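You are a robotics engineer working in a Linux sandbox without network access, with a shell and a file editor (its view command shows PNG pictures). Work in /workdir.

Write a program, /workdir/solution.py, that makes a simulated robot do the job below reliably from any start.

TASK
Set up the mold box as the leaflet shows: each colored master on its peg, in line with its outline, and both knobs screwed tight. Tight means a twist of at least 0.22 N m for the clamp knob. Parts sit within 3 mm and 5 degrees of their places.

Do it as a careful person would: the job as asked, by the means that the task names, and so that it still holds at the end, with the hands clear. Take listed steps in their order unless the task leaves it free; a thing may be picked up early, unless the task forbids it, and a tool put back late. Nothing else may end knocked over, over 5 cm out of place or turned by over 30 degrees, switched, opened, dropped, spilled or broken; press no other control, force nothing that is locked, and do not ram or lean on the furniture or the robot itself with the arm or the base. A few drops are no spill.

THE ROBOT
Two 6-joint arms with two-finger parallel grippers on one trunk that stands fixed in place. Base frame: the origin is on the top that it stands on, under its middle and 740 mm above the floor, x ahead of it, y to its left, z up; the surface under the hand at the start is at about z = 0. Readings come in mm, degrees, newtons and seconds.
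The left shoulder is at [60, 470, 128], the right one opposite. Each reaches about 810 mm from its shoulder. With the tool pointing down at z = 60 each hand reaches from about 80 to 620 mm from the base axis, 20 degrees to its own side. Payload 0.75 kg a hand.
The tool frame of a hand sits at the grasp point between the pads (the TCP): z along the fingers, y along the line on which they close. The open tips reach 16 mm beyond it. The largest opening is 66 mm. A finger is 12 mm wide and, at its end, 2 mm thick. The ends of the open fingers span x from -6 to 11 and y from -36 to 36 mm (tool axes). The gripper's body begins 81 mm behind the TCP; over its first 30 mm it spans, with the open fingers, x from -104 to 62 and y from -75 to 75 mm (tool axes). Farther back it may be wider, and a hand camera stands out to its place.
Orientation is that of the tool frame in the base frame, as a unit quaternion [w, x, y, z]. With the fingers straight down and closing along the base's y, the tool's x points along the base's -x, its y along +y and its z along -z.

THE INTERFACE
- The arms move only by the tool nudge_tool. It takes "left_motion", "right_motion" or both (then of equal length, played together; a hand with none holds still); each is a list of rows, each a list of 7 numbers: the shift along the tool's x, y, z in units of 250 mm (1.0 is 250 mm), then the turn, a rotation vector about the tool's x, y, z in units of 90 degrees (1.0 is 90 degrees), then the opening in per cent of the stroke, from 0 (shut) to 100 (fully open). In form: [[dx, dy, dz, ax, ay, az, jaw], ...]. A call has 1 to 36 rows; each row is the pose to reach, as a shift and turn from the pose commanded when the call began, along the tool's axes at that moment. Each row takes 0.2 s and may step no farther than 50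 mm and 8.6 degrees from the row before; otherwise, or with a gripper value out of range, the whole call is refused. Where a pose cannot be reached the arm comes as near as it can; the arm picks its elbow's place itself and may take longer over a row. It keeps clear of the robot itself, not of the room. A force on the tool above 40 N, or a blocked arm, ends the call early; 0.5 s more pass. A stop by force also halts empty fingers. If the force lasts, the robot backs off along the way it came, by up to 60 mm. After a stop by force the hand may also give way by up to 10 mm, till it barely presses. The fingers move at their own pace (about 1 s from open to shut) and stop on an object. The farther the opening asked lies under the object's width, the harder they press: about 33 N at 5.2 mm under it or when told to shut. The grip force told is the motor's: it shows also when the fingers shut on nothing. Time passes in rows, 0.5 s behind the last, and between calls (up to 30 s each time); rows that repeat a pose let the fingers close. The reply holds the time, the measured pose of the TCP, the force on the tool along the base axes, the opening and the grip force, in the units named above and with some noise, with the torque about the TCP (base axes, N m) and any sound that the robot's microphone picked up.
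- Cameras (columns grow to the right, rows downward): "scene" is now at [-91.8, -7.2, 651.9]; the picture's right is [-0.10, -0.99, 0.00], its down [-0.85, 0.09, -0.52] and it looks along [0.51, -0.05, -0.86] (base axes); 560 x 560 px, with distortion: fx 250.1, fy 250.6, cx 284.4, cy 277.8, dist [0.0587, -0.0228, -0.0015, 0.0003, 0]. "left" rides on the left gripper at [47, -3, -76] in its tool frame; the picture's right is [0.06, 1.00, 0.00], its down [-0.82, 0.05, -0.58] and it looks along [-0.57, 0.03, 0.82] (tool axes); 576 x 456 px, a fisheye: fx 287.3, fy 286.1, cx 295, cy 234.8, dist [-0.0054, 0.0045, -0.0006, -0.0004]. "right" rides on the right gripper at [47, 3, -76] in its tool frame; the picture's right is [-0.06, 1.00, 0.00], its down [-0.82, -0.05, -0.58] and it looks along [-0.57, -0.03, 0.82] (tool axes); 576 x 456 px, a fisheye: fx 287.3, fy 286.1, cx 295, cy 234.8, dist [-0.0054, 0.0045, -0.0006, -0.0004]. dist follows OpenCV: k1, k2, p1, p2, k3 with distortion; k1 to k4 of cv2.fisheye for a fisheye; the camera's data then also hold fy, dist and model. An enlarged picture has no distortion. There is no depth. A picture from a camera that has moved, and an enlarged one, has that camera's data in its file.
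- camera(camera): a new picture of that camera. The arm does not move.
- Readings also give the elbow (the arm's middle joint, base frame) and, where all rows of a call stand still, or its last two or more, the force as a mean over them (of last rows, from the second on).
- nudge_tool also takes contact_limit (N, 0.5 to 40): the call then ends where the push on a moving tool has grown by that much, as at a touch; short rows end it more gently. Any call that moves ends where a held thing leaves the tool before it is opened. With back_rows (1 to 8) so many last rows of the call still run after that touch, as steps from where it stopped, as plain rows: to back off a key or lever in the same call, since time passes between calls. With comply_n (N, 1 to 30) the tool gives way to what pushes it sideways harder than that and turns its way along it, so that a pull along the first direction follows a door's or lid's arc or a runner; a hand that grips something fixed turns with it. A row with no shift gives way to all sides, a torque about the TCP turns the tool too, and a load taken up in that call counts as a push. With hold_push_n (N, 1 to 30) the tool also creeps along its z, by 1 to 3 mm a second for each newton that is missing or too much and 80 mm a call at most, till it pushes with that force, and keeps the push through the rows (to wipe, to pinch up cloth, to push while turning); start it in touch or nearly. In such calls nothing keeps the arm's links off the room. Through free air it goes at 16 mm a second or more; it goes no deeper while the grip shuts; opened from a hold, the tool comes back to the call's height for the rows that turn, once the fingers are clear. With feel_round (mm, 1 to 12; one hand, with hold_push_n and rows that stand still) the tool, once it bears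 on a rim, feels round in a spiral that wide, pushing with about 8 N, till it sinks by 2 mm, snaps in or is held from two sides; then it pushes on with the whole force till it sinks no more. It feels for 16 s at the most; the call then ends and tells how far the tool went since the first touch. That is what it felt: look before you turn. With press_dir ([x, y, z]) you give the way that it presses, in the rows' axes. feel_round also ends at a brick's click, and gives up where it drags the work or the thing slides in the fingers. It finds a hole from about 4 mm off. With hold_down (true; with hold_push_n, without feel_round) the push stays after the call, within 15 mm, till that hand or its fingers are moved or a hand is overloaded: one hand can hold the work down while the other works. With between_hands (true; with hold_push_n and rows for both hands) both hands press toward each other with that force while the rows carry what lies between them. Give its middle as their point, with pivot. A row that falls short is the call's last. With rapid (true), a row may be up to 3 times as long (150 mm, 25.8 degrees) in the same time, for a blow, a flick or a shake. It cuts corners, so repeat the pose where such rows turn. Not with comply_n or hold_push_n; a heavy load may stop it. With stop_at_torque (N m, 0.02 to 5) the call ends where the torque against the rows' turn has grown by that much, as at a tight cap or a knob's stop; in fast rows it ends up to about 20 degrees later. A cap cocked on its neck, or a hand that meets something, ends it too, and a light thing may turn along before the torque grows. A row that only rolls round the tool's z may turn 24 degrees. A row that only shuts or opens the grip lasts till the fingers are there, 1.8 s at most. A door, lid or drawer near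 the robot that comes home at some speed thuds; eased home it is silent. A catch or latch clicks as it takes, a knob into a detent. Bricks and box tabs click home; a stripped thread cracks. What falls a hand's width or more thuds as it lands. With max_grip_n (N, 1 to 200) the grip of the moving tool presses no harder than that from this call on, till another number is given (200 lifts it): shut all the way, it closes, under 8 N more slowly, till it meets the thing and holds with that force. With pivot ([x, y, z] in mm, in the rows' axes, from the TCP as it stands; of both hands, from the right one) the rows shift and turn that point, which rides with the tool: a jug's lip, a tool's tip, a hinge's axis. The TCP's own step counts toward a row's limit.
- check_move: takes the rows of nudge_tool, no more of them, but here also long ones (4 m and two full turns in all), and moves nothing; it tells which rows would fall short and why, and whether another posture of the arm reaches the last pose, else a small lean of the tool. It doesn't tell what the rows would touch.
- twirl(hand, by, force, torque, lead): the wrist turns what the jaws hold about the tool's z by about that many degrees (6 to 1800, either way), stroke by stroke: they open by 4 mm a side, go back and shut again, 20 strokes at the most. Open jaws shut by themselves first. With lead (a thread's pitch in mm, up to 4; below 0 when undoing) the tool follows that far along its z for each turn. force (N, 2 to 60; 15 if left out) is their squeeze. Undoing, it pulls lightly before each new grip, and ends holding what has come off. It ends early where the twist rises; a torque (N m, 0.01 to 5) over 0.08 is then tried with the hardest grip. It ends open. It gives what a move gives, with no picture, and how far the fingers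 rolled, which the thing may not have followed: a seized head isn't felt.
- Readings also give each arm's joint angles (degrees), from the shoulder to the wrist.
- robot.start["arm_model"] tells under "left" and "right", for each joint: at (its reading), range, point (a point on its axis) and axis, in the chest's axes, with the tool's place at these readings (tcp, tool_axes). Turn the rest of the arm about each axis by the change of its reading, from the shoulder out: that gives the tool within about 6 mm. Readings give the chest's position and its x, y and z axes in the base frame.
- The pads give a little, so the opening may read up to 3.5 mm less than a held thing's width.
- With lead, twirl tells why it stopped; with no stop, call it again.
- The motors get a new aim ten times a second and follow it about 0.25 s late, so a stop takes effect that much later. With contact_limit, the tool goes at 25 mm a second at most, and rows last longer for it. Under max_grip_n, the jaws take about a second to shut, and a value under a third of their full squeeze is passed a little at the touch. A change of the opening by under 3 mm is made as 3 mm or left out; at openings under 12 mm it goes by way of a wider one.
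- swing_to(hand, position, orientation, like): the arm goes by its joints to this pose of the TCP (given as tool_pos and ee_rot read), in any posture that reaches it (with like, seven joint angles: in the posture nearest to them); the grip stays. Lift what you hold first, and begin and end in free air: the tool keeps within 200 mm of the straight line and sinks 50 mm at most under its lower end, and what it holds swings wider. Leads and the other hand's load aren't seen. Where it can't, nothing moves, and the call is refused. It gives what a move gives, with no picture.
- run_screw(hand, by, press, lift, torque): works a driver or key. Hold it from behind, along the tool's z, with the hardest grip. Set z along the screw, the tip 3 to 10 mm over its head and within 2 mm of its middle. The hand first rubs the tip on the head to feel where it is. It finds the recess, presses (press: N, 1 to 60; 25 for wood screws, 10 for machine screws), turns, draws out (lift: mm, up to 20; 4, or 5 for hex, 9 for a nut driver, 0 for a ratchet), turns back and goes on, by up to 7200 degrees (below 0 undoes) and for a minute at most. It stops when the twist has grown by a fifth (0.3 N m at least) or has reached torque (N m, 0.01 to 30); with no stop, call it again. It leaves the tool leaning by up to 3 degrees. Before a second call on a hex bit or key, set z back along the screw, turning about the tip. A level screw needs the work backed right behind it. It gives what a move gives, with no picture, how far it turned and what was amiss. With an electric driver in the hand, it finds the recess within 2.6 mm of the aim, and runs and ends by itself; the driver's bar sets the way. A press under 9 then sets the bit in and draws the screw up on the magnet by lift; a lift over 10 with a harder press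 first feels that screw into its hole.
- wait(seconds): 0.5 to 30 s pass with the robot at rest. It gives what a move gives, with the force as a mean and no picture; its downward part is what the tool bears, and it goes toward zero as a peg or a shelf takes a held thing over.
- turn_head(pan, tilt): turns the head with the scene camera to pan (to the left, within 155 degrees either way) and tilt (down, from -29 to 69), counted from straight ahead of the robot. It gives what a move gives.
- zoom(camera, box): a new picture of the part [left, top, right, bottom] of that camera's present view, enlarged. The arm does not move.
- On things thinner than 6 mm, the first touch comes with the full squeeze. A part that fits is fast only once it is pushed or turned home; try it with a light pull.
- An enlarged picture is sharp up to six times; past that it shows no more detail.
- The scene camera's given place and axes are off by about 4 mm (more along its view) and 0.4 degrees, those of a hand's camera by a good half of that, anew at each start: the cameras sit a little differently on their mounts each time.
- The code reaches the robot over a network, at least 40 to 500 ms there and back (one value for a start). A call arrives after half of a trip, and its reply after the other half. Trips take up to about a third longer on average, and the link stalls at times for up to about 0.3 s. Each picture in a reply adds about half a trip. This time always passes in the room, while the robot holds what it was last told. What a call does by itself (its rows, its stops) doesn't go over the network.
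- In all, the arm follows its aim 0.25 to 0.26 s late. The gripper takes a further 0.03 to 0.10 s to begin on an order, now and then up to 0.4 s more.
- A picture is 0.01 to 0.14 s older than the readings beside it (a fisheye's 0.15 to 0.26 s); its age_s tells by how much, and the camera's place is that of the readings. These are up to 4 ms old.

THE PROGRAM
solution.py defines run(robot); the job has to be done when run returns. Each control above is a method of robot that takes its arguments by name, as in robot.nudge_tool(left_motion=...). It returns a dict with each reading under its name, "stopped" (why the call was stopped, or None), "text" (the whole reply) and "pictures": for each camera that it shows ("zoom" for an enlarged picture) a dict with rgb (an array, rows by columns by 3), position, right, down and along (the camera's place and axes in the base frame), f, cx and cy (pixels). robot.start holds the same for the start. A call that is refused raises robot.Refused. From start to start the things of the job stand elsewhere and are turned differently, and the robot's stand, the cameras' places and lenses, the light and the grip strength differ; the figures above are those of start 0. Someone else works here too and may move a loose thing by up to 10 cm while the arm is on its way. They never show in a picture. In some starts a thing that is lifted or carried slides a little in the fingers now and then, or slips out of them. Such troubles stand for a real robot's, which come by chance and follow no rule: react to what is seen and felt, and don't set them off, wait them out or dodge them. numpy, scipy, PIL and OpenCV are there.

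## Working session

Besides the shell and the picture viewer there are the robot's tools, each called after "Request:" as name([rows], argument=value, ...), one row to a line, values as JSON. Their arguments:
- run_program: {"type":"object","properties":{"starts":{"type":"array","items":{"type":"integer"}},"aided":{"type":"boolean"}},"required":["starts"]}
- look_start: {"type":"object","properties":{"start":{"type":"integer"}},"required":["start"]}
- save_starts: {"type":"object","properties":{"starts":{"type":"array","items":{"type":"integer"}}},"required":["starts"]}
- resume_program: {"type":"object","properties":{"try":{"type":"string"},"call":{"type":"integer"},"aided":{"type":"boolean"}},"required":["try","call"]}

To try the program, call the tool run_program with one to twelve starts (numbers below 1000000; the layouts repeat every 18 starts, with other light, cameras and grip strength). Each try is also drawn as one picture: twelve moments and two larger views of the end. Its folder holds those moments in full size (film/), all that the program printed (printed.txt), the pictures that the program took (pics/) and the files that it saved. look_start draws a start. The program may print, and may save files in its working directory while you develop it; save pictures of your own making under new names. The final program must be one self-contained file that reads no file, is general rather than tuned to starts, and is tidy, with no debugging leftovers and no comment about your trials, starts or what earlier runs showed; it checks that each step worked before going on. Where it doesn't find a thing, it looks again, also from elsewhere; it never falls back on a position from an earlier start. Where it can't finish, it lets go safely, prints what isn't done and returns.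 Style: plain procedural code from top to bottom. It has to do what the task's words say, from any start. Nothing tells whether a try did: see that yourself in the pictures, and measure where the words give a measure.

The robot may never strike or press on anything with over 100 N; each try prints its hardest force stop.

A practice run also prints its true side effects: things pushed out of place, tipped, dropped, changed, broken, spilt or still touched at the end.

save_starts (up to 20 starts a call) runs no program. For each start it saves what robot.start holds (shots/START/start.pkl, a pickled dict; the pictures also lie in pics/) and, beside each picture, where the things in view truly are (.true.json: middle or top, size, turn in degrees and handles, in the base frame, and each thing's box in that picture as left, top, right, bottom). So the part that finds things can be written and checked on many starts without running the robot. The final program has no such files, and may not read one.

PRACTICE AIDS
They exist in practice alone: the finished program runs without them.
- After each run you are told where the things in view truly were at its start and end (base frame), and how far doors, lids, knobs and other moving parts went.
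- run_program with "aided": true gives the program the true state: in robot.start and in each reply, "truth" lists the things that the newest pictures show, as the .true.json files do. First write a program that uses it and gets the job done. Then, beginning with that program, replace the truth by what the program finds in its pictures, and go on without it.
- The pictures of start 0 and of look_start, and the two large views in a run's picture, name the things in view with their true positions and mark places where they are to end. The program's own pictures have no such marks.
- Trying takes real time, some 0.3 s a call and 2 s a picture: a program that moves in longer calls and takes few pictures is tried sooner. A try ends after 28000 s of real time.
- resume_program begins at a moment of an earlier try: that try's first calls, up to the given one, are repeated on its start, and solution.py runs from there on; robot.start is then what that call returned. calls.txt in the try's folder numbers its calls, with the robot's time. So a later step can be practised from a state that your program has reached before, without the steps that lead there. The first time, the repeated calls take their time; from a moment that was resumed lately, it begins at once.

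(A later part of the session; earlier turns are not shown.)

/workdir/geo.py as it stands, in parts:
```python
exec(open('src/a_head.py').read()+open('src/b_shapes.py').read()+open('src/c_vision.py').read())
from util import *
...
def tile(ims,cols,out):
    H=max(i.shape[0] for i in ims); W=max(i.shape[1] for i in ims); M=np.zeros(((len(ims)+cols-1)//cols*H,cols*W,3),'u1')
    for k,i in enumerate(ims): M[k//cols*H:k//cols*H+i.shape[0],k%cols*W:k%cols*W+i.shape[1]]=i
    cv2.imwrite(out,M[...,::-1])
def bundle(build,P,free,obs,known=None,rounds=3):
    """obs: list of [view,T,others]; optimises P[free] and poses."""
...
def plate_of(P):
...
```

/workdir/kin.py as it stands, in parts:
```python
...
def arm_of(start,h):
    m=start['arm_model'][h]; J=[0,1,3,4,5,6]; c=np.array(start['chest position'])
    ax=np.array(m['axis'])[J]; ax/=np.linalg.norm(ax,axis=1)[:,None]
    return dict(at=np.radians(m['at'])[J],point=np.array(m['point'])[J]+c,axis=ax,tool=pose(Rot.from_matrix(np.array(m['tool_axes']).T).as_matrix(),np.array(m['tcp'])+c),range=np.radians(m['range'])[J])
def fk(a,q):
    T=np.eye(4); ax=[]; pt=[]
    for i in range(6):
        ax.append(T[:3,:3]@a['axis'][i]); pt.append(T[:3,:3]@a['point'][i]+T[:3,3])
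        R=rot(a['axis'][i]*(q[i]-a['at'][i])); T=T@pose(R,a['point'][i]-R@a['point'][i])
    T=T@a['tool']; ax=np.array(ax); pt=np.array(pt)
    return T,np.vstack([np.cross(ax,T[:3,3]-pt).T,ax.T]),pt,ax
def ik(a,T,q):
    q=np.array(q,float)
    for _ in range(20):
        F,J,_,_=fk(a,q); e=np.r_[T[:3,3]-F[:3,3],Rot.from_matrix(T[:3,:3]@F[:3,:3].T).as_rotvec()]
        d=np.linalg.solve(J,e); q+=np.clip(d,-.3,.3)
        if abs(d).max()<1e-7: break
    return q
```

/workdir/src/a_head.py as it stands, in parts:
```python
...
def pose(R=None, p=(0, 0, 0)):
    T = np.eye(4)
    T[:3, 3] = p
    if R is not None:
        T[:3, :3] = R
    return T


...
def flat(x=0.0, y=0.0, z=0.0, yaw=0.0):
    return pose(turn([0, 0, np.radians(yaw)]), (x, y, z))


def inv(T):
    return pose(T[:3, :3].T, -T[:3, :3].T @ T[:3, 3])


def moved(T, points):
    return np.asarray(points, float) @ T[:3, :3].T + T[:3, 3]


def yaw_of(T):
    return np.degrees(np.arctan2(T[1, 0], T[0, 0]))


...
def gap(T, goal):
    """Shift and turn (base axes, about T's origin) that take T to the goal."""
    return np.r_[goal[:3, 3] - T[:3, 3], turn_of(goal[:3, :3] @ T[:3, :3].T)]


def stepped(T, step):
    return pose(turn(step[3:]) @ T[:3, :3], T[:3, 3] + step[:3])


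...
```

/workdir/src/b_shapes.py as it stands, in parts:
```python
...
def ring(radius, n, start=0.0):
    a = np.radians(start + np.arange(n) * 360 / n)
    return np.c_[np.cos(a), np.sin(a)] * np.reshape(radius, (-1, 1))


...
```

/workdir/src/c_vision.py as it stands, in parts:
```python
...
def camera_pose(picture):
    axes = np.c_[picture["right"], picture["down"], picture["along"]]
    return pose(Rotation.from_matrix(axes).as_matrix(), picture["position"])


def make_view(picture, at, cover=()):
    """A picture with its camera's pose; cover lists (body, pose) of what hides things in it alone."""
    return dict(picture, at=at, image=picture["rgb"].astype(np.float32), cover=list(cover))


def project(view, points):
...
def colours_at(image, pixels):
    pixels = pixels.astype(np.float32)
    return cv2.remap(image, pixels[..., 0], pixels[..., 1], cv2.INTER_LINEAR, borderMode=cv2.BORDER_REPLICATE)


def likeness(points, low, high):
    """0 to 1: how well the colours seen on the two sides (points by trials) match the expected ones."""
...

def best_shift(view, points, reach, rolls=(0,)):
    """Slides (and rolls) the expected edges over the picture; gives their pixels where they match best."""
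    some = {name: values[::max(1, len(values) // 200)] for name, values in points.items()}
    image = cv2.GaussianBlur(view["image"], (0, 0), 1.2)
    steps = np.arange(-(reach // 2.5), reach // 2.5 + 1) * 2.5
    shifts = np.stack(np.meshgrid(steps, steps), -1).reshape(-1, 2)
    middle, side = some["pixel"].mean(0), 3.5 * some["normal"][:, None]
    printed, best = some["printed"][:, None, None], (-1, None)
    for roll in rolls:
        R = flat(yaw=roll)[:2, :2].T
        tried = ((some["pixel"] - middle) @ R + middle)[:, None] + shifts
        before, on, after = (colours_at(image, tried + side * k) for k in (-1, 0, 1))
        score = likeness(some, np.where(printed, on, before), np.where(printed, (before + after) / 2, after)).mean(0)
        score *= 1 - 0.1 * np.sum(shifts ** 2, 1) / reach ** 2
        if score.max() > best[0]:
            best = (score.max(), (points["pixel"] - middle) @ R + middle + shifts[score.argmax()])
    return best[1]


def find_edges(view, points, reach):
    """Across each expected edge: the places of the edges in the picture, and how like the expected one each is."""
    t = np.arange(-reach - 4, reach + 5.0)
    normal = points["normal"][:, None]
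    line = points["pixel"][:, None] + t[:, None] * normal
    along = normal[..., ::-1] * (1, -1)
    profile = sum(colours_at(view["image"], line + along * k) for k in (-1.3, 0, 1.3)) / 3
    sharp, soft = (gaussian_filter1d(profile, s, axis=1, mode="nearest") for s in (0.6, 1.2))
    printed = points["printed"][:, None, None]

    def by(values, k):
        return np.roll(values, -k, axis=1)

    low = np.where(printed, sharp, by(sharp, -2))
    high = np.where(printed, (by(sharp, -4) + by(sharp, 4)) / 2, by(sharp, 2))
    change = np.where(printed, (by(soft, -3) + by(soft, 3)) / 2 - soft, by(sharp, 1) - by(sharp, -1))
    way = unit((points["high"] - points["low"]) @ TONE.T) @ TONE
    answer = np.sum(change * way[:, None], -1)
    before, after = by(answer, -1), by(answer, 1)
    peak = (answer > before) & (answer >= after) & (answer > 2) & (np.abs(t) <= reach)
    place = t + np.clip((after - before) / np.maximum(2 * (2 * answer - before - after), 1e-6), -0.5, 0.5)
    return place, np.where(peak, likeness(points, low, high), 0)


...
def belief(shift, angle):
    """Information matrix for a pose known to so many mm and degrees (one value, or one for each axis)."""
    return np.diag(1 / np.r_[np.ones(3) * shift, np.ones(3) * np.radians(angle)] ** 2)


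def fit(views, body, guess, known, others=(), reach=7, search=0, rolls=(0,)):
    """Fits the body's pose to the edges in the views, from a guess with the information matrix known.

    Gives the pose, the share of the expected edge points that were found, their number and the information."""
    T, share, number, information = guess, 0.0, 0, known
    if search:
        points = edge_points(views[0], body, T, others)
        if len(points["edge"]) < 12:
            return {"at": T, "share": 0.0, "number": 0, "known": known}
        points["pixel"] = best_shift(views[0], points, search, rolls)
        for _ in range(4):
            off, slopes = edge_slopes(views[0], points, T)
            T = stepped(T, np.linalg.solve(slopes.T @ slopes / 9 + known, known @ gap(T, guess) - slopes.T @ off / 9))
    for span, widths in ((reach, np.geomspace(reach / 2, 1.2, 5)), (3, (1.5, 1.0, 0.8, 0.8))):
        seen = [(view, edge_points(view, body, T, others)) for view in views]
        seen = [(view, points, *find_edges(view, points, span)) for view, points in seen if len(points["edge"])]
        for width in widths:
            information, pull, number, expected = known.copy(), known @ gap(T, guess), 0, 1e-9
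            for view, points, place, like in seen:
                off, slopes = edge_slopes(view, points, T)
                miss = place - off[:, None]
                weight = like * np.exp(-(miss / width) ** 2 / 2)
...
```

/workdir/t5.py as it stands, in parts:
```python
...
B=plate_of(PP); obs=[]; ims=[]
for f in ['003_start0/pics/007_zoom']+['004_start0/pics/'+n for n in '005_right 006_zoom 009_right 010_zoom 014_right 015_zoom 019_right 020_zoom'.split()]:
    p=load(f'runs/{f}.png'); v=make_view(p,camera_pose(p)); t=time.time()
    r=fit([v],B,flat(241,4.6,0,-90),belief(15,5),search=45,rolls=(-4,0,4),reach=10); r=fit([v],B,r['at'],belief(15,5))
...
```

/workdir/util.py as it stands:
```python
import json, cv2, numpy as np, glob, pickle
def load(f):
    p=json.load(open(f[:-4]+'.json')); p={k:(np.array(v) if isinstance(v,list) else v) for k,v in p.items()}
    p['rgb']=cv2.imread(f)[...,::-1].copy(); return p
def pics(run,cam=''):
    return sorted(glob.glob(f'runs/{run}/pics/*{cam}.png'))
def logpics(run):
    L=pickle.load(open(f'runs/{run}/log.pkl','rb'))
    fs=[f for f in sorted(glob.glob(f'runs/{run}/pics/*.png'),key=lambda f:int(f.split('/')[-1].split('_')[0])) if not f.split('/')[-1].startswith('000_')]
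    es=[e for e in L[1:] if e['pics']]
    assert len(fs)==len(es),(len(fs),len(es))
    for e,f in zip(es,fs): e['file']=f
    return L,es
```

```bash
cd /workdir; python3 - <<'E'
s=open('src/c_vision.py').read()
a=s.index('def best_shift'); b=s.index('def find_edges')
s=s[:a]+'''def best_shift(view, points, T, reach, turns):
    """Slides and turns the body in the level plane, up to reach mm; gives the pose where its edges match best."""
    some = {name: values[::max(1, len(values) // 180)] for name, values in points.items()}
    image = cv2.GaussianBlur(view["image"], (0, 0), 1.3)
    point = moved(T, some["local"])
    middle, side = point.mean(0), 3.5 * some["normal"][:, None]
    step = max(2.8 * np.median(np.linalg.norm(point - view["at"][:3, 3], axis=1)) / view["f"], reach / 18)
    steps = np.arange(-np.ceil(reach / step), np.ceil(reach / step) + 1) * step
    shifts = np.stack(np.meshgrid(steps, steps, [0]), -1).reshape(-1, 3)
    printed, best = some["printed"][:, None, None], (-1, T)
    for angle in turns:
        spin = flat(*middle, angle) @ flat(*-middle)
        tried = project(view, moved(spin, point)[:, None] + shifts)
        before, on, after = (colours_at(image, tried + side * k) for k in (-1, 0, 1))
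        score = likeness(some, np.where(printed, on, before), np.where(printed, (before + after) / 2, after)).mean(0)
        score *= 1 - 0.05 * np.sum(shifts ** 2, 1) / reach ** 2
        if score.max() > best[0]:
            best = (score.max(), flat(*shifts[score.argmax()]) @ spin @ T)
    return best[1]


'''+s[b:]
a=s.index('        points["pixel"] = best_shift'); b=s.index('    for span, widths')
s=s[:a]+'        T = best_shift(views[0], points, T, search, turns)\n'+s[b:]
s=s.replace('search=0, rolls=(0,))','search=0, turns=(0,))')
open('src/c_vision.py','w').write(s)
E
cat > t6.py <<'E'
from geo import *
PP=pickle.load(open('PP.pkl','rb')); B=plate_of(PP); out={}
for run,g in(('006_start2',flat(275,35,0,-90)),('006_start4',flat(250,25,0,-90))):
    L,es=logpics(run); obs=[]
    for e in es:
        if e['tag']!='plate': continue
        p=load(e['file']); v=make_view(p,camera_pose(p)); cam=e['args']['camera']
        if cam=='scene':
            r=fit([v],B,g,belief(15,5),search=60,turns=(-4,0,4),reach=10); G=r['at']; G0=flat(G[0,3],G[1,3],0,yaw_of(G)); print(G0[:3,3],yaw_of(G0)); last=None
        else:
            r=fit([v],B,G0,belief(15,5),search=25,turns=(-3,0,3),reach=12)
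        r=fit([v],B,r['at'],belief(15,5))
        C=G0@inv(r['at'])@v['at']; tool=None
        if cam!='scene':
            tool=pose(Rotation.from_quat(np.roll(e['last'][cam+'_ee_rot'],-1)).as_matrix(),e['last'][cam+'_tool_pos']); d=gap(tool,G0@inv(r['at'])@tool)
        else: d=gap(G0,G)
        print(e['file'][-13:],'%.2f'%r['share'],r['number'],d*[1,1,1,57,57,57]); obs.append((e,r['at'],r['share']))
    out[run]=(G0,obs)
pickle.dump(out,open('plateobs.pkl','wb'))
E
python3 t6.py | sed 's/  */ /g'
```

```text
[283.14 56.62 0. ] -89.62418556157633
/004_zoom.png 0.97 624 [ 0. 0. -9.63 0.05 0.1 0. ]
012_right.png 0.76 343 [-8.95 11.78 1.23 2.54 0.79 -2.89]
015_right.png 0.78 401 [-8.61 11.51 1.28 2.53 0.81 -3.22]
019_right.png 0.84 277 [-10.46 13.15 1.27 2.19 0.77 -3.45]
022_right.png 0.89 415 [-8.48 14.01 1.84 2.14 0.92 -3.04]
026_right.png 0.73 329 [-9.98 12.07 0.84 2.12 0.74 -2.73]
030_right.png 0.62 165 [-8.57 11.19 0.78 2.74 0.28 -3.41]
033_right.png 0.78 393 [-7.83 10.73 0.8 2.91 0.89 -2.98]
037_right.png 0.66 315 [-4.53 12.89 0.55 2.86 1.37 -3.3 ]
040_right.png 0.67 373 [-5.83 13.17 1.55 2.66 1.25 -2.65]
044_right.png 0.77 255 [-5.62 11.97 1.68 3.04 0.31 -3.36]
048_right.png 0.80 353 [-13.29 10.14 -1.26 2.79 1.54 -2.4 ]
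/049_zoom.png 0.79 606 [-13.59 9.89 -1.88 2.73 1.45 -2.4 ]
053_right.png 0.73 260 [-2.34 8.86 4.7 2.75 0.99 -4. ]
/054_zoom.png 0.43 295 [-1.17 10.12 3.08 2.6 1.45 -4.08]
057_right.png 0.78 170 [-11.05 10.3 0.57 2.66 0.96 -2.94]
061_right.png 0.85 156 [-5.22 11.38 0.98 3.34 0.05 -2.69]
065_right.png 0.63 96 [-3.78 10.61 -0.42 3.44 0.3 -2.53]
069_right.png 0.76 292 [-10.55 9.97 0.57 2.77 0.19 -1.96]
/142_left.png 0.76 335 [-8.32 0.26 2.87 -3.21 1.27 5.72]
/146_left.png 0.76 376 [-8.98 -0.1 3. -3.35 1.3 5.97]
/149_left.png 0.72 284 [-10.16 -1.65 3.17 -3.28 1.55 6.26]
/152_left.png 0.86 414 [-7.01 -1.24 2.48 -3.4 1.27 5.88]
/156_left.png 0.67 221 [-9. -0.54 2.96 -3.17 1.25 5.71]
/159_left.png 0.70 220 [-9.81 1.36 1.77 -3.54 0.77 6.2 ]
/162_left.png 0.89 246 [-7.76 1.24 3.47 -3.81 1.28 5.78]
/166_left.png 0.91 463 [-5.15 0.86 2.13 -3.79 0.88 6.03]
/169_left.png 0.70 360 [-4.64 -0.66 3.05 -3.54 1.39 5.49]
/173_left.png 0.81 264 [-7.05 2.85 0.37 -3.81 0.35 6.17]
/176_left.png 0.78 344 [-11.54 0.85 1.77 -4.5 2.5 5.01]
/177_zoom.png 0.82 593 [-11.88 0.56 1.24 -4.6 2.4 5.01]
/181_left.png 0.78 321 [-3.99 2.78 4.14 -3.35 1.88 6.78]
/182_zoom.png 0.77 434 [-3.92 3.96 3.12 -3.64 2.06 6.67]
/185_left.png 0.69 230 [-10.73 2.01 2.4 -3.42 1.67 5.75]
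/188_left.png 0.80 136 [-6.63 4.61 -1.92 -4.03 0.01 5.59]
/192_left.png 0.68 180 [-3.09 5.74 -0.03 -4.06 0.15 5.48]
/195_left.png 0.77 287 [-8.91 -0.59 2.84 -2.87 0.66 4.98]
[288.27 51.76 0. ] -89.80221294102218
/004_zoom.png 1.00 675 [ 0. 0. -2.25 -0.23 -0.28 0. ]
012_right.png 0.73 295 [1.78 7.33 5.84 4.29 1.96 0.2 ]
015_right.png 0.77 398 [ 1.54 8. 5.88 4.2 1.93 -0.38]
019_right.png 0.74 242 [ 0.87 5.23 4.51 3.87 1.78 -0.67]
022_right.png 0.86 374 [ 1.46 3.68 5.44 3.73 1.76 -0.09]
026_right.png 0.70 317 [1.76 6.6 6.17 3.78 1.87 0.28]
030_right.png 0.56 153 [-1.26 9.46 4.91 4.26 1.7 -0.68]
033_right.png 0.77 382 [-3.83 8.64 7. 4.25 2.48 -0.01]
037_right.png 0.66 308 [-2.54 7.07 4.77 4.15 2.56 -0.48]
040_right.png 0.67 368 [-2.57 3.41 6.07 3.89 2.34 0.41]
044_right.png 0.74 242 [-2.28 8.88 4.27 4.46 1.46 -0.58]
048_right.png 0.78 342 [-2.36 5.69 4.2 3.03 3.14 0.39]
/049_zoom.png 0.79 628 [-2.7 5.37 3.61 2.98 3.05 0.37]
052_right.png 0.71 254 [ 2.13 5.87 9.92 4.05 0.44 -1.71]
/053_zoom.png 0.17 134 [ 15.41 23.06 -20.42 6.12 -0.65 -1.74]
057_right.png 0.75 138 [-3.14 7.75 5.24 4.12 2.52 -0.04]
060_right.png 0.39 62 [ 0.16 -54.82 -1.19 5.52 1.31 0.59]
064_right.png 0.28 43 [ 7.28 7.27 -7.37 2.41 4.05 2.17]
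068_right.png 0.75 224 [3.35 5.86 6.65 4.35 1.64 1.45]
/142_left.png 0.77 343 [ 3.23 -4.46 5.18 -1.54 -0.3 -0.52]
/146_left.png 0.78 389 [ 2.54 -5.02 5.35 -1.64 -0.33 -0.61]
/149_left.png 0.74 277 [ 2.48 -3.73 5.63 -1.79 -0.13 -0.57]
/152_left.png 0.87 437 [ 2.48 -1.69 4.52 -1.55 -0.38 -0.56]
/156_left.png 0.64 248 [ 2.42 -3.61 4.95 -1.63 -0.47 -0.41]
/159_left.png 0.74 252 [ 1.04 -4.95 4.66 -1.8 -0.53 -0.68]
/162_left.png 0.93 281 [-0.82 -5.23 5.75 -1.9 -0.34 -0.59]
/166_left.png 0.90 464 [-0.42 -3.1 4.64 -1.63 -0.53 -0.65]
/169_left.png 0.66 323 [ 0.06 -2.59 4.58 -1.46 -0.18 -0.57]
/172_left.png 0.80 256 [ 0.99 -3.3 3.63 -1.59 -0.67 -0.65]
/176_left.png 0.80 354 [-0.64 -5.48 7.42 -1.66 0.42 -0.99]
/177_zoom.png 0.85 589 [-0.82 -5.99 6.6 -1.69 0.29 -0.96]
/180_left.png 0.83 317 [ 0.74 -2.02 5.63 -1.3 -1.2 -0.23]
/181_zoom.png 0.82 509 [ 0.48 -0.65 5.27 -1.43 -1.2 -0.29]
/184_left.png 0.64 203 [ 1.46 -3.8 5.32 -2.02 -0.05 -0.74]
/188_left.png 0.81 136 [ 2.19 -0.79 1.77 -1.6 -0.88 -0.54]
/191_left.png 0.63 167 [ 1.28 -0.13 2.94 -1.54 -0.92 -0.4 ]
/194_left.png 0.78 287 [ 2.19 -5.49 5.38 -1.26 -0.62 -0.36]
```

```bash
cd /workdir; cat > t7.py <<'E'
from geo import *
PP=pickle.load(open('PP.pkl','rb')); out=pickle.load(open('plateobs.pkl','rb'))
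free=[k for k in PP if k not in('L','ink','hx0','hx7','dx0','dx5','r1')]
for kind in('zoom','fish','all'):
    obs=[]
    for run,(G0,o) in out.items():
        for e,T,sh in o:
            if sh>.6 and (kind=='all' or (e['name']=='zoom')==(kind=='zoom')):
                p=load(e['file']); obs.append([make_view(p,camera_pose(p)),T,[]])
    if kind=='fish': obs=obs[::2]
    P=bundle(plate_of,dict(PP),free if kind=='all' else ['W','l','w','z','hX','dX','sX','sY','xX','xY','xR','sR','sr','ink'],obs,rounds=3)
pickle.dump(P,open('PP.pkl','wb'))
E
python3 t7.py; cat > t8.py <<'E'
from geo import *
import kin
from scipy.optimize import least_squares
out=pickle.load(open('plateobs.pkl','rb'))
for run,(G0,o) in out.items():
    L,es=logpics(run)
    for h in('right','left'):
        a=kin.arm_of(L[0],h); D=[]
        for e,T,sh in o:
            if sh>.6 and e['name']=='camera':
                if e['args']['camera']!=h: continue
                p=load(e['file']); C=camera_pose(p); r=e['last']
                tool=pose(Rotation.from_quat(np.roll(r[h+'_ee_rot'],-1)).as_matrix(),r[h+'_tool_pos'])
                q=kin.ik(a,tool,np.radians(r[h+'_joint angles'])[[0,1,3,4,5,6]]); qc=kin.ik(a,pose(e['cmd'][h][1],e['cmd'][h][0]),q)
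                F,J,pt,ax=kin.fk(a,q)
                m=[(pt[2]*.7+pt[1]*.3,.8),(pt[3],.6),(pt[5]*.5+F[:3,3]*.5,1.)]
                tau=np.array([sum(np.cross(c-pt[j],[0,0,-w*9.81e-3])@ax[j] for k,(c,w) in enumerate(m) if j<=[1,3,4][k]) for j in range(6)])
                D.append((q,tool,G0@inv(T)@tool,tau,q-qc))
        for name,nx in(('offsets',6),('+mount,base',15),('+sag',18),('+cmd',24)):
            def res(x):
                x=np.r_[x,np.zeros(24-len(x))]; r=[]
                for q,tool,true,tau,dq in D:
                    F=kin.fk(a,q+np.radians(x[:6])+np.radians(np.array([0,x[15],x[16],0,x[17],0])*tau)+x[18:]*dq)[0]
                    F=flat(*x[12:15])@F@stepped(np.eye(4),x[6:12]*[1,1,1,.01745,.01745,.01745]); r.append(gap(F,true)*[1,1,1,200,200,200])
                return np.r_[np.ravel(r),x[6:9]/2,x[9:12]/.25,x[12:15]/4,x[15:]/1]
            s=least_squares(res,np.zeros(nx)); r=s.fun[:6*len(D)].reshape(-1,6)
            print(run,h,name,'rms',np.sqrt((r**2).mean(0))*[1,1,1,.286,.286,.286],s.x if nx in(18,24) else '')
E
python3 t8.py | sed 's/  */ /g'
```

```text
rms px 0.3 W=80.07(0.03) l=69.95(0.04) w=50.09(0.02) z=16.10(0.03) hX=-34.19(0.06) dX=-34.16(0.06) sX=34.10(0.07) sY=22.34(0.07) xX=34.11(0.06) xY=-24.86(0.05) xR=19.47(0.04) sR=21.92(0.17) sr=12.16(0.09) ink=0.92(0.05)
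rms px 0.26 W=79.85(0.04) l=69.80(0.04) w=49.78(0.04) z=16.07(0.07) hX=-33.93(0.09) dX=-33.96(0.09) sX=34.17(0.10) sY=22.26(0.10) xX=34.12(0.08) xY=-24.79(0.08) xR=19.42(0.06) sR=21.75(0.27) sr=12.14(0.14) ink=0.97(0.10)
rms px 0.27 W=79.92(0.03) l=69.82(0.02) w=49.90(0.02) z=16.15(0.03) r0=59.25(0.04) rz0=18.87(0.05) rz1=19.32(0.04) r2=68.17(0.04) rl=50.15(0.06) s0=95.93(0.04) sz0=19.09(0.10) s1=95.89(0.08) sz1=19.13(0.08) s2=104.15(0.07) sy0=48.75(0.06) sy1=60.13(0.06) hX=-34.23(0.05) dX=-34.20(0.05) sR=21.90(0.13) sr=12.15(0.07) sX=34.21(0.05) sY=22.60(0.05) xR=19.45(0.03) xX=34.17(0.04) xY=-24.51(0.04) hy0=4.60(0.11) hx1=9.11(0.52) hy1=12.61(0.53) hx2=16.37(0.20) hy2=21.31(0.31) hx3=19.51(0.11) hy3=30.47(0.34) hx4=17.35(0.22) hy4=37.92(0.27) hx5=11.11(0.43) hy5=41.30(0.19) hx6=4.88(0.47) hy6=40.25(0.30) hy7=35.68(0.26) dy0=-43.19(0.13) dx1=7.13(0.28) dy1=-41.62(0.17) dx2=13.16(0.16) dy2=-36.21(0.24) dx3=15.28(0.08) dy3=-28.71(0.28) dx4=12.96(0.18) dy4=-20.79(0.28) dy5=-4.19(0.11)
006_start2 right offsets rms [1.64 1.25 0.54 0.36 0.38 0.06] 
006_start2 right +mount,base rms [0.53 0.34 0.55 0.14 0.18 0.06] 
006_start2 right +sag rms [0.53 0.32 0.57 0.13 0.18 0.06] [-0.21 -0.01 -0.56 1.97 -1.79 2.65 1.52 -0.98 -1.07 0.05 -0.42 -0. -6.48 3.55 -1.37 0.01 0.05 0.09]
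006_start2 right +cmd rms [0.55 0.34 0.57 0.12 0.18 0.06] [-0.22 -0.03 -0.47 1.98 -1.75 2.64 1.52 -1. -1.09 0.06 -0.42 -0. -6.53 3.57 -1.53 0.01 0.02 0.12 0.02 0.01 0.01 0.07 0.04 0.04]
006_start2 left offsets rms [2.38 3.89 2.74 0.49 0.27 0.23] 
006_start2 left +mount,base rms [0.76 1.14 1.22 0.16 0.17 0.21] 
006_start2 left +sag rms [0.78 1.15 1.19 0.14 0.18 0.21] [-0.63 -1.24 1.1 2.49 -2.39 5.06 2.09 0.06 1.6 -0.12 -0.16 0. -6.83 7.41 -1.65 0.03 -0.15 0.35]
006_start2 left +cmd rms [0.81 1.05 1.14 0.16 0.17 0.21] [-0.62 -1.36 1.63 2.5 -2.21 5.08 1.99 0.06 1.59 -0.13 -0.15 0. -6.57 7.19 -2.77 0.05 -0.29 0.49 -0.16 -0.05 -0.11 0.01 0.04 0.04]
006_start4 right offsets rms [2.35 1.74 1.07 0.34 0.37 0.22] 
006_start4 right +mount,base rms [0.6 0.37 0.77 0.13 0.2 0.21] 
006_start4 right +sag rms [0.55 0.35 0.75 0.12 0.21 0.2 ] [-0.81 -1.05 -0.43 3.53 -2.22 -1. -2.55 1.83 -0.72 -0.25 -0.29 0. 0.7 -2.46 -1.2 0.03 0.16 0.42]
006_start4 right +cmd rms [0.56 0.34 0.65 0.12 0.21 0.19] [-0.82 -1.12 0.24 3.53 -2.2 -1. -2.49 1.76 -0.84 -0.22 -0.29 0. 0.6 -2.5 -1.29 0.03 -0.02 0.59 0.05 0.06 0.01 -0.01 0.09 0.1 ]
006_start4 left offsets rms [1.38 1.39 1.16 0.17 0.15 0.15] 
006_start4 left +mount,base rms [0.71 1. 1.1 0.16 0.15 0.15] 
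006_start4 left +sag rms [0.72 0.98 1.08 0.14 0.16 0.14] [ 0.09 -0.75 0.2 0.23 -1.36 -0.49 -0.92 -1.46 -0.74 0. -0.04 -0. 1.27 1.24 0.67 0.03 0. 0.41]
006_start4 left +cmd rms [0.75 0.88 1.05 0.14 0.16 0.15] [ 0.1 -0.82 0.81 0.23 -1.43 -0.47 -0.94 -1.42 -0.76 -0.02 -0.03 -0. 1.51 1.03 0.63 0.02 -0.13 0.6 -0.1 0.01 0.05 0.04 -0.15 0.05]
```

```bash
cd /workdir; cat > t9.py <<'E'
from geo import *
L,es=logpics('006_start2')
z=[e for e in es if e['name']=='zoom']
print([(i,e['file'][-12:-9],e['tag']) for i,e in enumerate(z)])
sel=[e for e in z if e['tag']!='leaflet' and e['args']['camera']!='scene']
ims=[cv2.resize(load(e['file'])['rgb'],None,fx=.6,fy=.6,interpolation=cv2.INTER_AREA) for e in sel+[e for e in z if e['tag']=='leaflet']]
tile(ims,5,'pics/c.png')
E
python3 t9.py
```

```text
[(0, '004', 'plate'), (1, '005', 'clamp frame'), (2, '006', 'wall rack'), (3, '007', 'leaflet'), (4, '049', 'plate'), (5, '054', 'plate'), (6, '076', 'heart master'), (7, '081', 'heart master'), (8, '088', 'star master'), (9, '094', 'star master'), (10, '101', 'drop master'), (11, '106', 'drop master'), (12, '113', 'hexagon master'), (13, '118', 'hexagon master'), (14, '128', 'clamp frame'), (15, '177', 'plate'), (16, '182', 'plate'), (17, '202', 'clamp knob'), (18, '206', 'clamp knob'), (19, '213', 'clamp knob'), (20, '217', 'clamp knob'), (21, '227', 'wall rack')]
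```

View /workdir/pics/c.png

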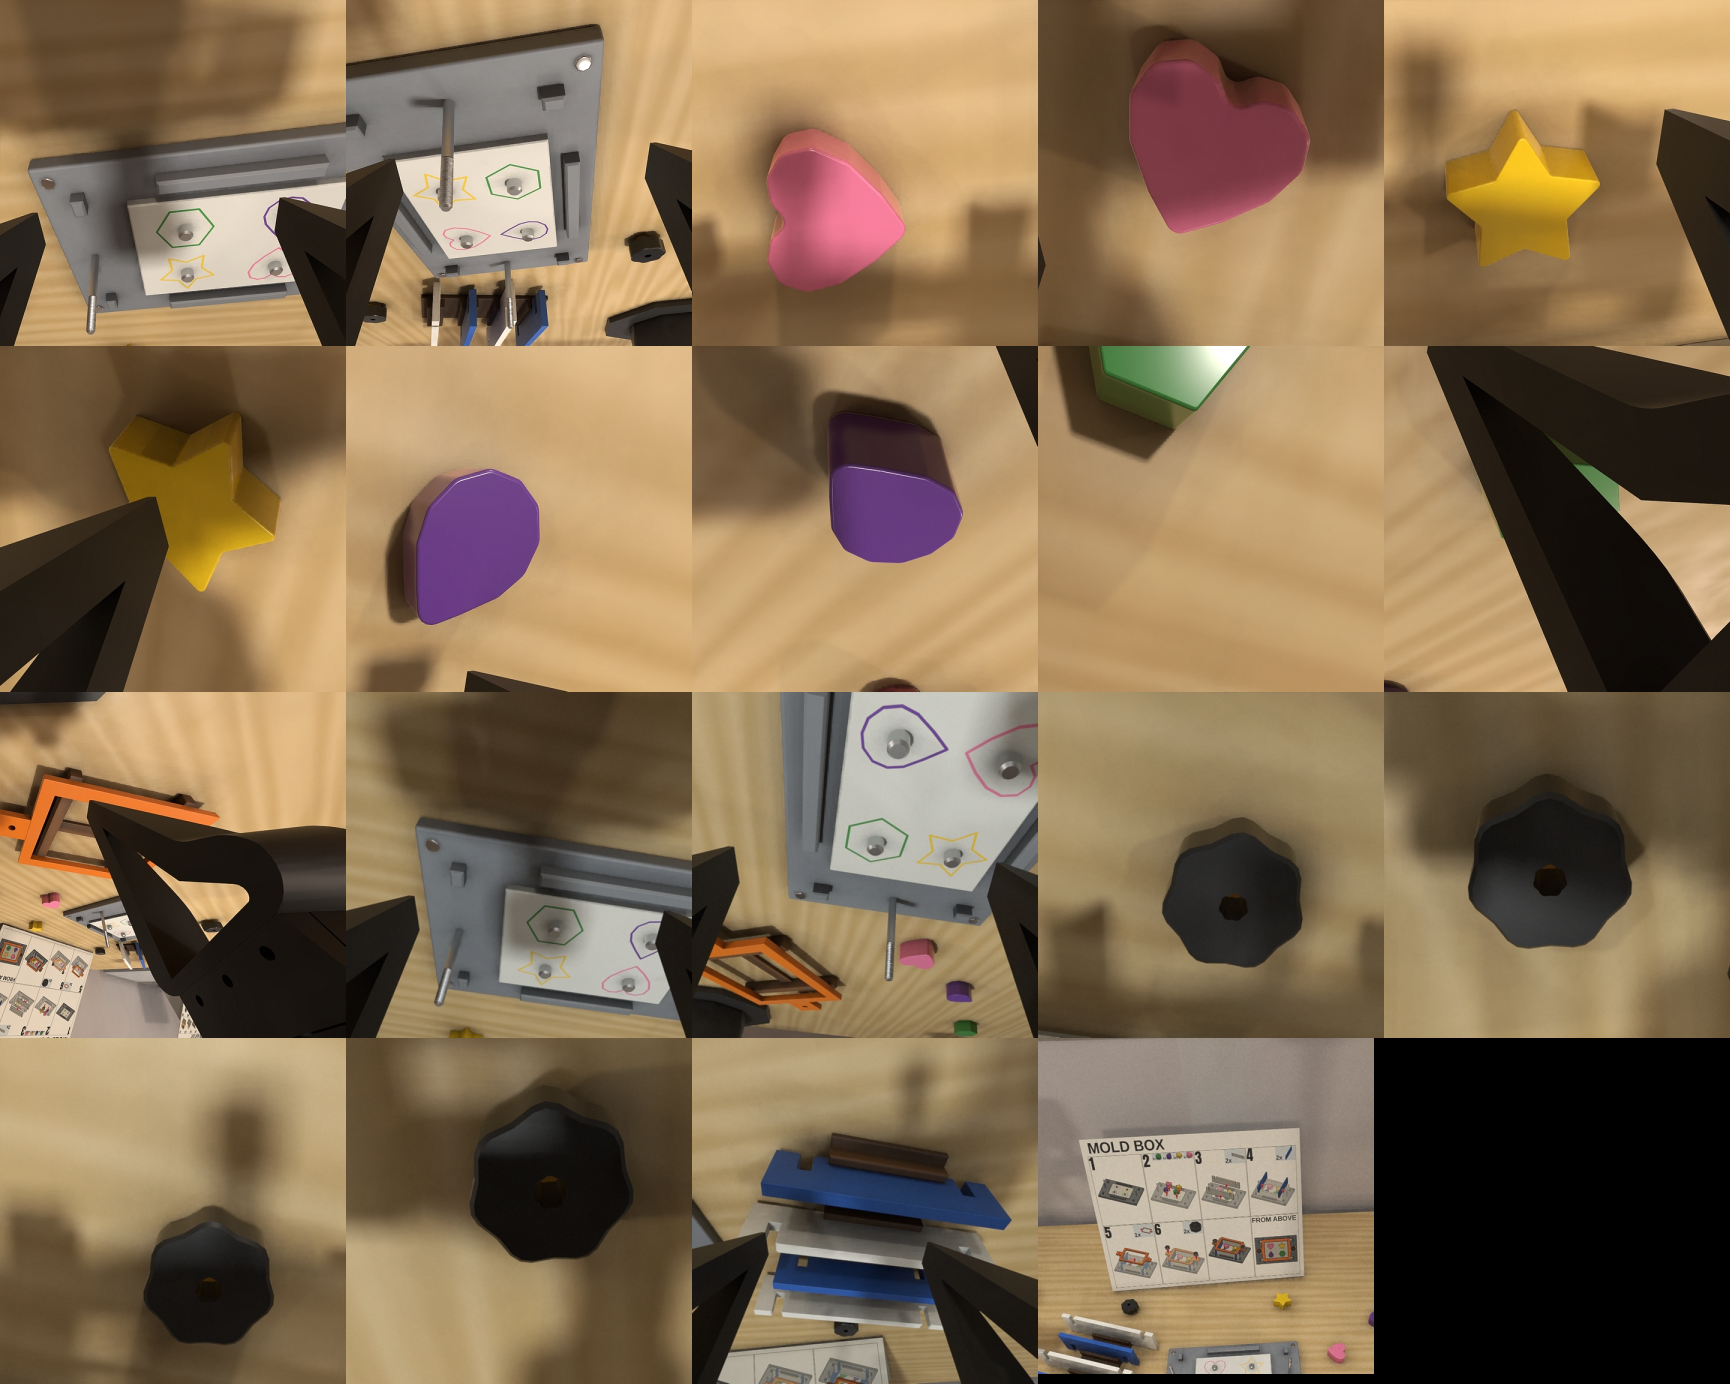

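```bash
cd /workdir; cat > t9.py <<'E'
from geo import *
import re
for run in('006_start2','006_start4'):
  L,es=logpics(run); prev=np.zeros(3)
  for e in L[1:]:
    if e['name']=='nudge_tool':
        h=[k for k in e['args'] if 'motion' in k][0].split('_')[0]
        d=np.array(e[h+'_tool_pos'])-e['cmd'][h][0]
        extra=[l for l in e['text'].split('\n') if not re.match(r'(clock|left_|right_|chest|head|left joints|right joints)',l)]
        if extra or np.linalg.norm(d-prev)>20: print(e['n'],h,e['cmd'][h][0],d,e[h+'_joint angles'],extra)
        prev=d
E
python3 t9.py | cut -c1-420
```

```text
70 right [450. -51. 200.] [-26.9 -18.4 -12. ] [47.8, 50.8, 0.0, 16.4, 0.1, 114.6, 47.9] ['right hand out of reach, approached as far as the arm can: row 5 (row 5: the arm is stretched; short by 7.0 mm and 0.0 degrees)']
79 right [470. -51. 200.] [-25.8 -20.5 -32.8] [46.1, 53.2, 0.0, 16.0, -0.1, 111.6, 26.5] ['right hand out of reach, approached as far as the arm can: row 12 (row 12: the arm is stretched; short by 5.0 mm and 3.0 degrees)']
80 right [ 392. -242.  200.] [ 40.4 -35.5 -40.7] [27.4, 14.0, 0.0, 84.8, -0.2, 83.4, 8.4] []
90 right [ 462. -401.  200.] [ 87.3  -4.8 -34.9] [7.5, 29.2, 0.0, 60.1, 0.0, 92.1, -11.5] []
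100 right [ 171. -251.  200.] [  58.1 -108.6  -28.5] [33.0, -28.6, 0.0, 128.0, 0.1, 81.3, 13.8] []
104 right [ 101. -251.  128.] [  59.9 -131.1  -26.5] [53.0, -53.0, 0.0, 154.7, -8.7, 66.6, 5.6] []
108 right [ 171. -251.  148.] [  52.9 -109.3  -30.2] [33.6, -26.6, 0.0, 137.2, 0.2, 70.1, -106.5] []
111 right [ 191. -341.  108.] [ 83.8 -94.8 -26.9] [9.1, -18.9, 0.0, 139.0, 0.0, 60.3, -101.5] []
115 right [ 300. -400.  240.] [ 93.8 -56.6 -32.2] [2.3, -4.0, 0.0, 98.6, 0.1, 86.4, -17.0] []
116 left [250.   0. 220.] [ 1.2  2.1 -9.6] [67.8, 34.2, 0.0, 42.7, -0.1, 104.4, 67.5] []
```

```bash
cd /workdir; cat > t10.py <<'E'
from geo import *
from scipy.optimize import minimize
PP=pickle.load(open('PP.pkl','rb')); out=pickle.load(open('plateobs.pkl','rb'))
obs=[]
for run,(G0,o) in out.items():
    for e,T,sh in o:
        if sh>.6:
            p=load(e['file']); obs.append([make_view(p,camera_pose(p)),T,[]])
for f in ['004_start0/pics/'+n for n in '006_zoom 010_zoom 015_zoom'.split()]:
    p=load(f'runs/{f}.png'); v=make_view(p,camera_pose(p)); obs.append([v,fit([v],plate_of(PP),flat(233,-5,-3,-89.5),belief(15,5),search=8,reach=12)['at'],[]])
zo=[o for o in obs if 'model' not in o[0]]
PP['ink']=.9
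free=[k for k in PP if k not in('L','hx0','hx7','dx0','dx5','r1')]
bundle(plate_of,PP,free,zo+obs[::3],rounds=3); pickle.dump(PP,open('PP.pkl','wb'))
B=plate_of(PP)
for o in obs: o[1]=fit([o[0]],B,o[1],belief(15,5),reach=4)['at']
pickle.dump([({k:v for k,v in o[0].items() if k!='image'},o[1]) for o in obs],open('pobs.pkl','wb'))
def patch(v,T,c,z,half,s):
    X,Y=np.meshgrid(np.arange(-half*s,half*s+1)/s,-np.arange(-half*s,half*s+1)/s)
    return colours_at(v['image'],project(v,moved(T,np.dstack([X+c[0],Y+c[1],0*X+z]))))
rows=[]
for c,zs in (((-34.2,24),(22,23,24,25,26)),((34.2,22.6),(22,23,24,25,26)),((-34.2,-27),(22,23,24,25,26)),((34.2,-24.5),(22,23,24,25,26)),((-102.5,0),(73,74,75,76,77)),((102.5,0),(73,74,75,76,77))):
    def score(x):
        a=ring(1,24); s=0
        for v,T,_ in obs:
            px=[project(v,moved(T,np.c_[a*(x[3]+d)+x[:2],np.full(24,x[2])])) for d in(-.35,.35)]
            if px[0].min()<5 or px[0][:,0].max()>570 or px[0][:,1].max()>v['image'].shape[0]-5: continue
            I=[np.log(colours_at(v['image'],q[None])[0].mean(1)+15) for q in px]; s+=np.minimum(abs(I[0]-I[1]),.25).mean()
        return -s
    best=min((minimize(score,[*c,z,r],method='Nelder-Mead',options=dict(initial_simplex=np.array([*c,z,r])+np.vstack([np.zeros(4),np.eye(4)*.7]),xatol=.03,fatol=1e-3)) for z in zs[::2] for r in((3.2,4.2) if abs(c[0])<50 else (2.2,3))),key=lambda s:s.fun)
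    print(c,best.x,best.fun)
    ims=[]
    for v,T,_ in zo:
        im=patch(v,T,best.x[:2],best.x[2],9,6).clip(0,255).astype('u1'); cv2.circle(im,(54,54),1,(255,0,0),-1); ims.append(im)
    rows+=ims
tile(rows,len(zo),'pics/c.png')
E
python3 t10.py
```

```text
rms px 0.26 W=79.86(0.03) l=69.94(0.02) w=49.95(0.02) z=15.95(0.03) ink=1.18(0.04) r0=59.04(0.03) rz0=18.97(0.05) rz1=19.38(0.04) r2=68.15(0.04) rl=50.10(0.05) s0=95.89(0.04) sz0=19.00(0.10) s1=95.78(0.06) sz1=19.14(0.08) s2=104.19(0.07) sy0=48.68(0.06) sy1=60.13(0.06) hX=-34.06(0.04) dX=-34.04(0.03) sR=21.90(0.10) sr=12.12(0.05) sX=34.07(0.04) sY=22.11(0.04) xR=19.44(0.02) xX=34.06(0.03) xY=-24.97(0.03) hy0=4.16(0.10) hx1=9.01(0.46) hy1=12.09(0.47) hx2=16.24(0.18) hy2=20.78(0.28) hx3=19.42(0.09) hy3=29.91(0.28) hx4=17.27(0.19) hy4=37.32(0.23) hx5=11.07(0.38) hy5=40.69(0.16) hx6=4.94(0.38) hy6=39.79(0.23) hy7=35.16(0.22) dy0=-43.37(0.08) dx1=7.11(0.19) dy1=-41.80(0.11) dx2=13.09(0.12) dy2=-36.41(0.17) dx3=15.18(0.06) dy3=-29.00(0.21) dx4=12.89(0.15) dy4=-21.14(0.23) dy5=-4.59(0.09)
(-34.2, 24) [-34.06  24.17  23.05   4.94] -7.826804161071777
(34.2, 22.6) [34.17 22.17 23.05  4.99] -9.018231391906738
(-34.2, -27) [-34.06 -26.85  23.1    4.99] -8.252066612243652
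(34.2, -24.5) [ 34.19 -24.85  24.77   3.55] -9.876482963562012
(-102.5, 0) [-102.27    0.26   76.77    2.04] -4.93287992477417
(102.5, 0) [102.19   0.3   76.8    2.01] -7.5730791091918945
```

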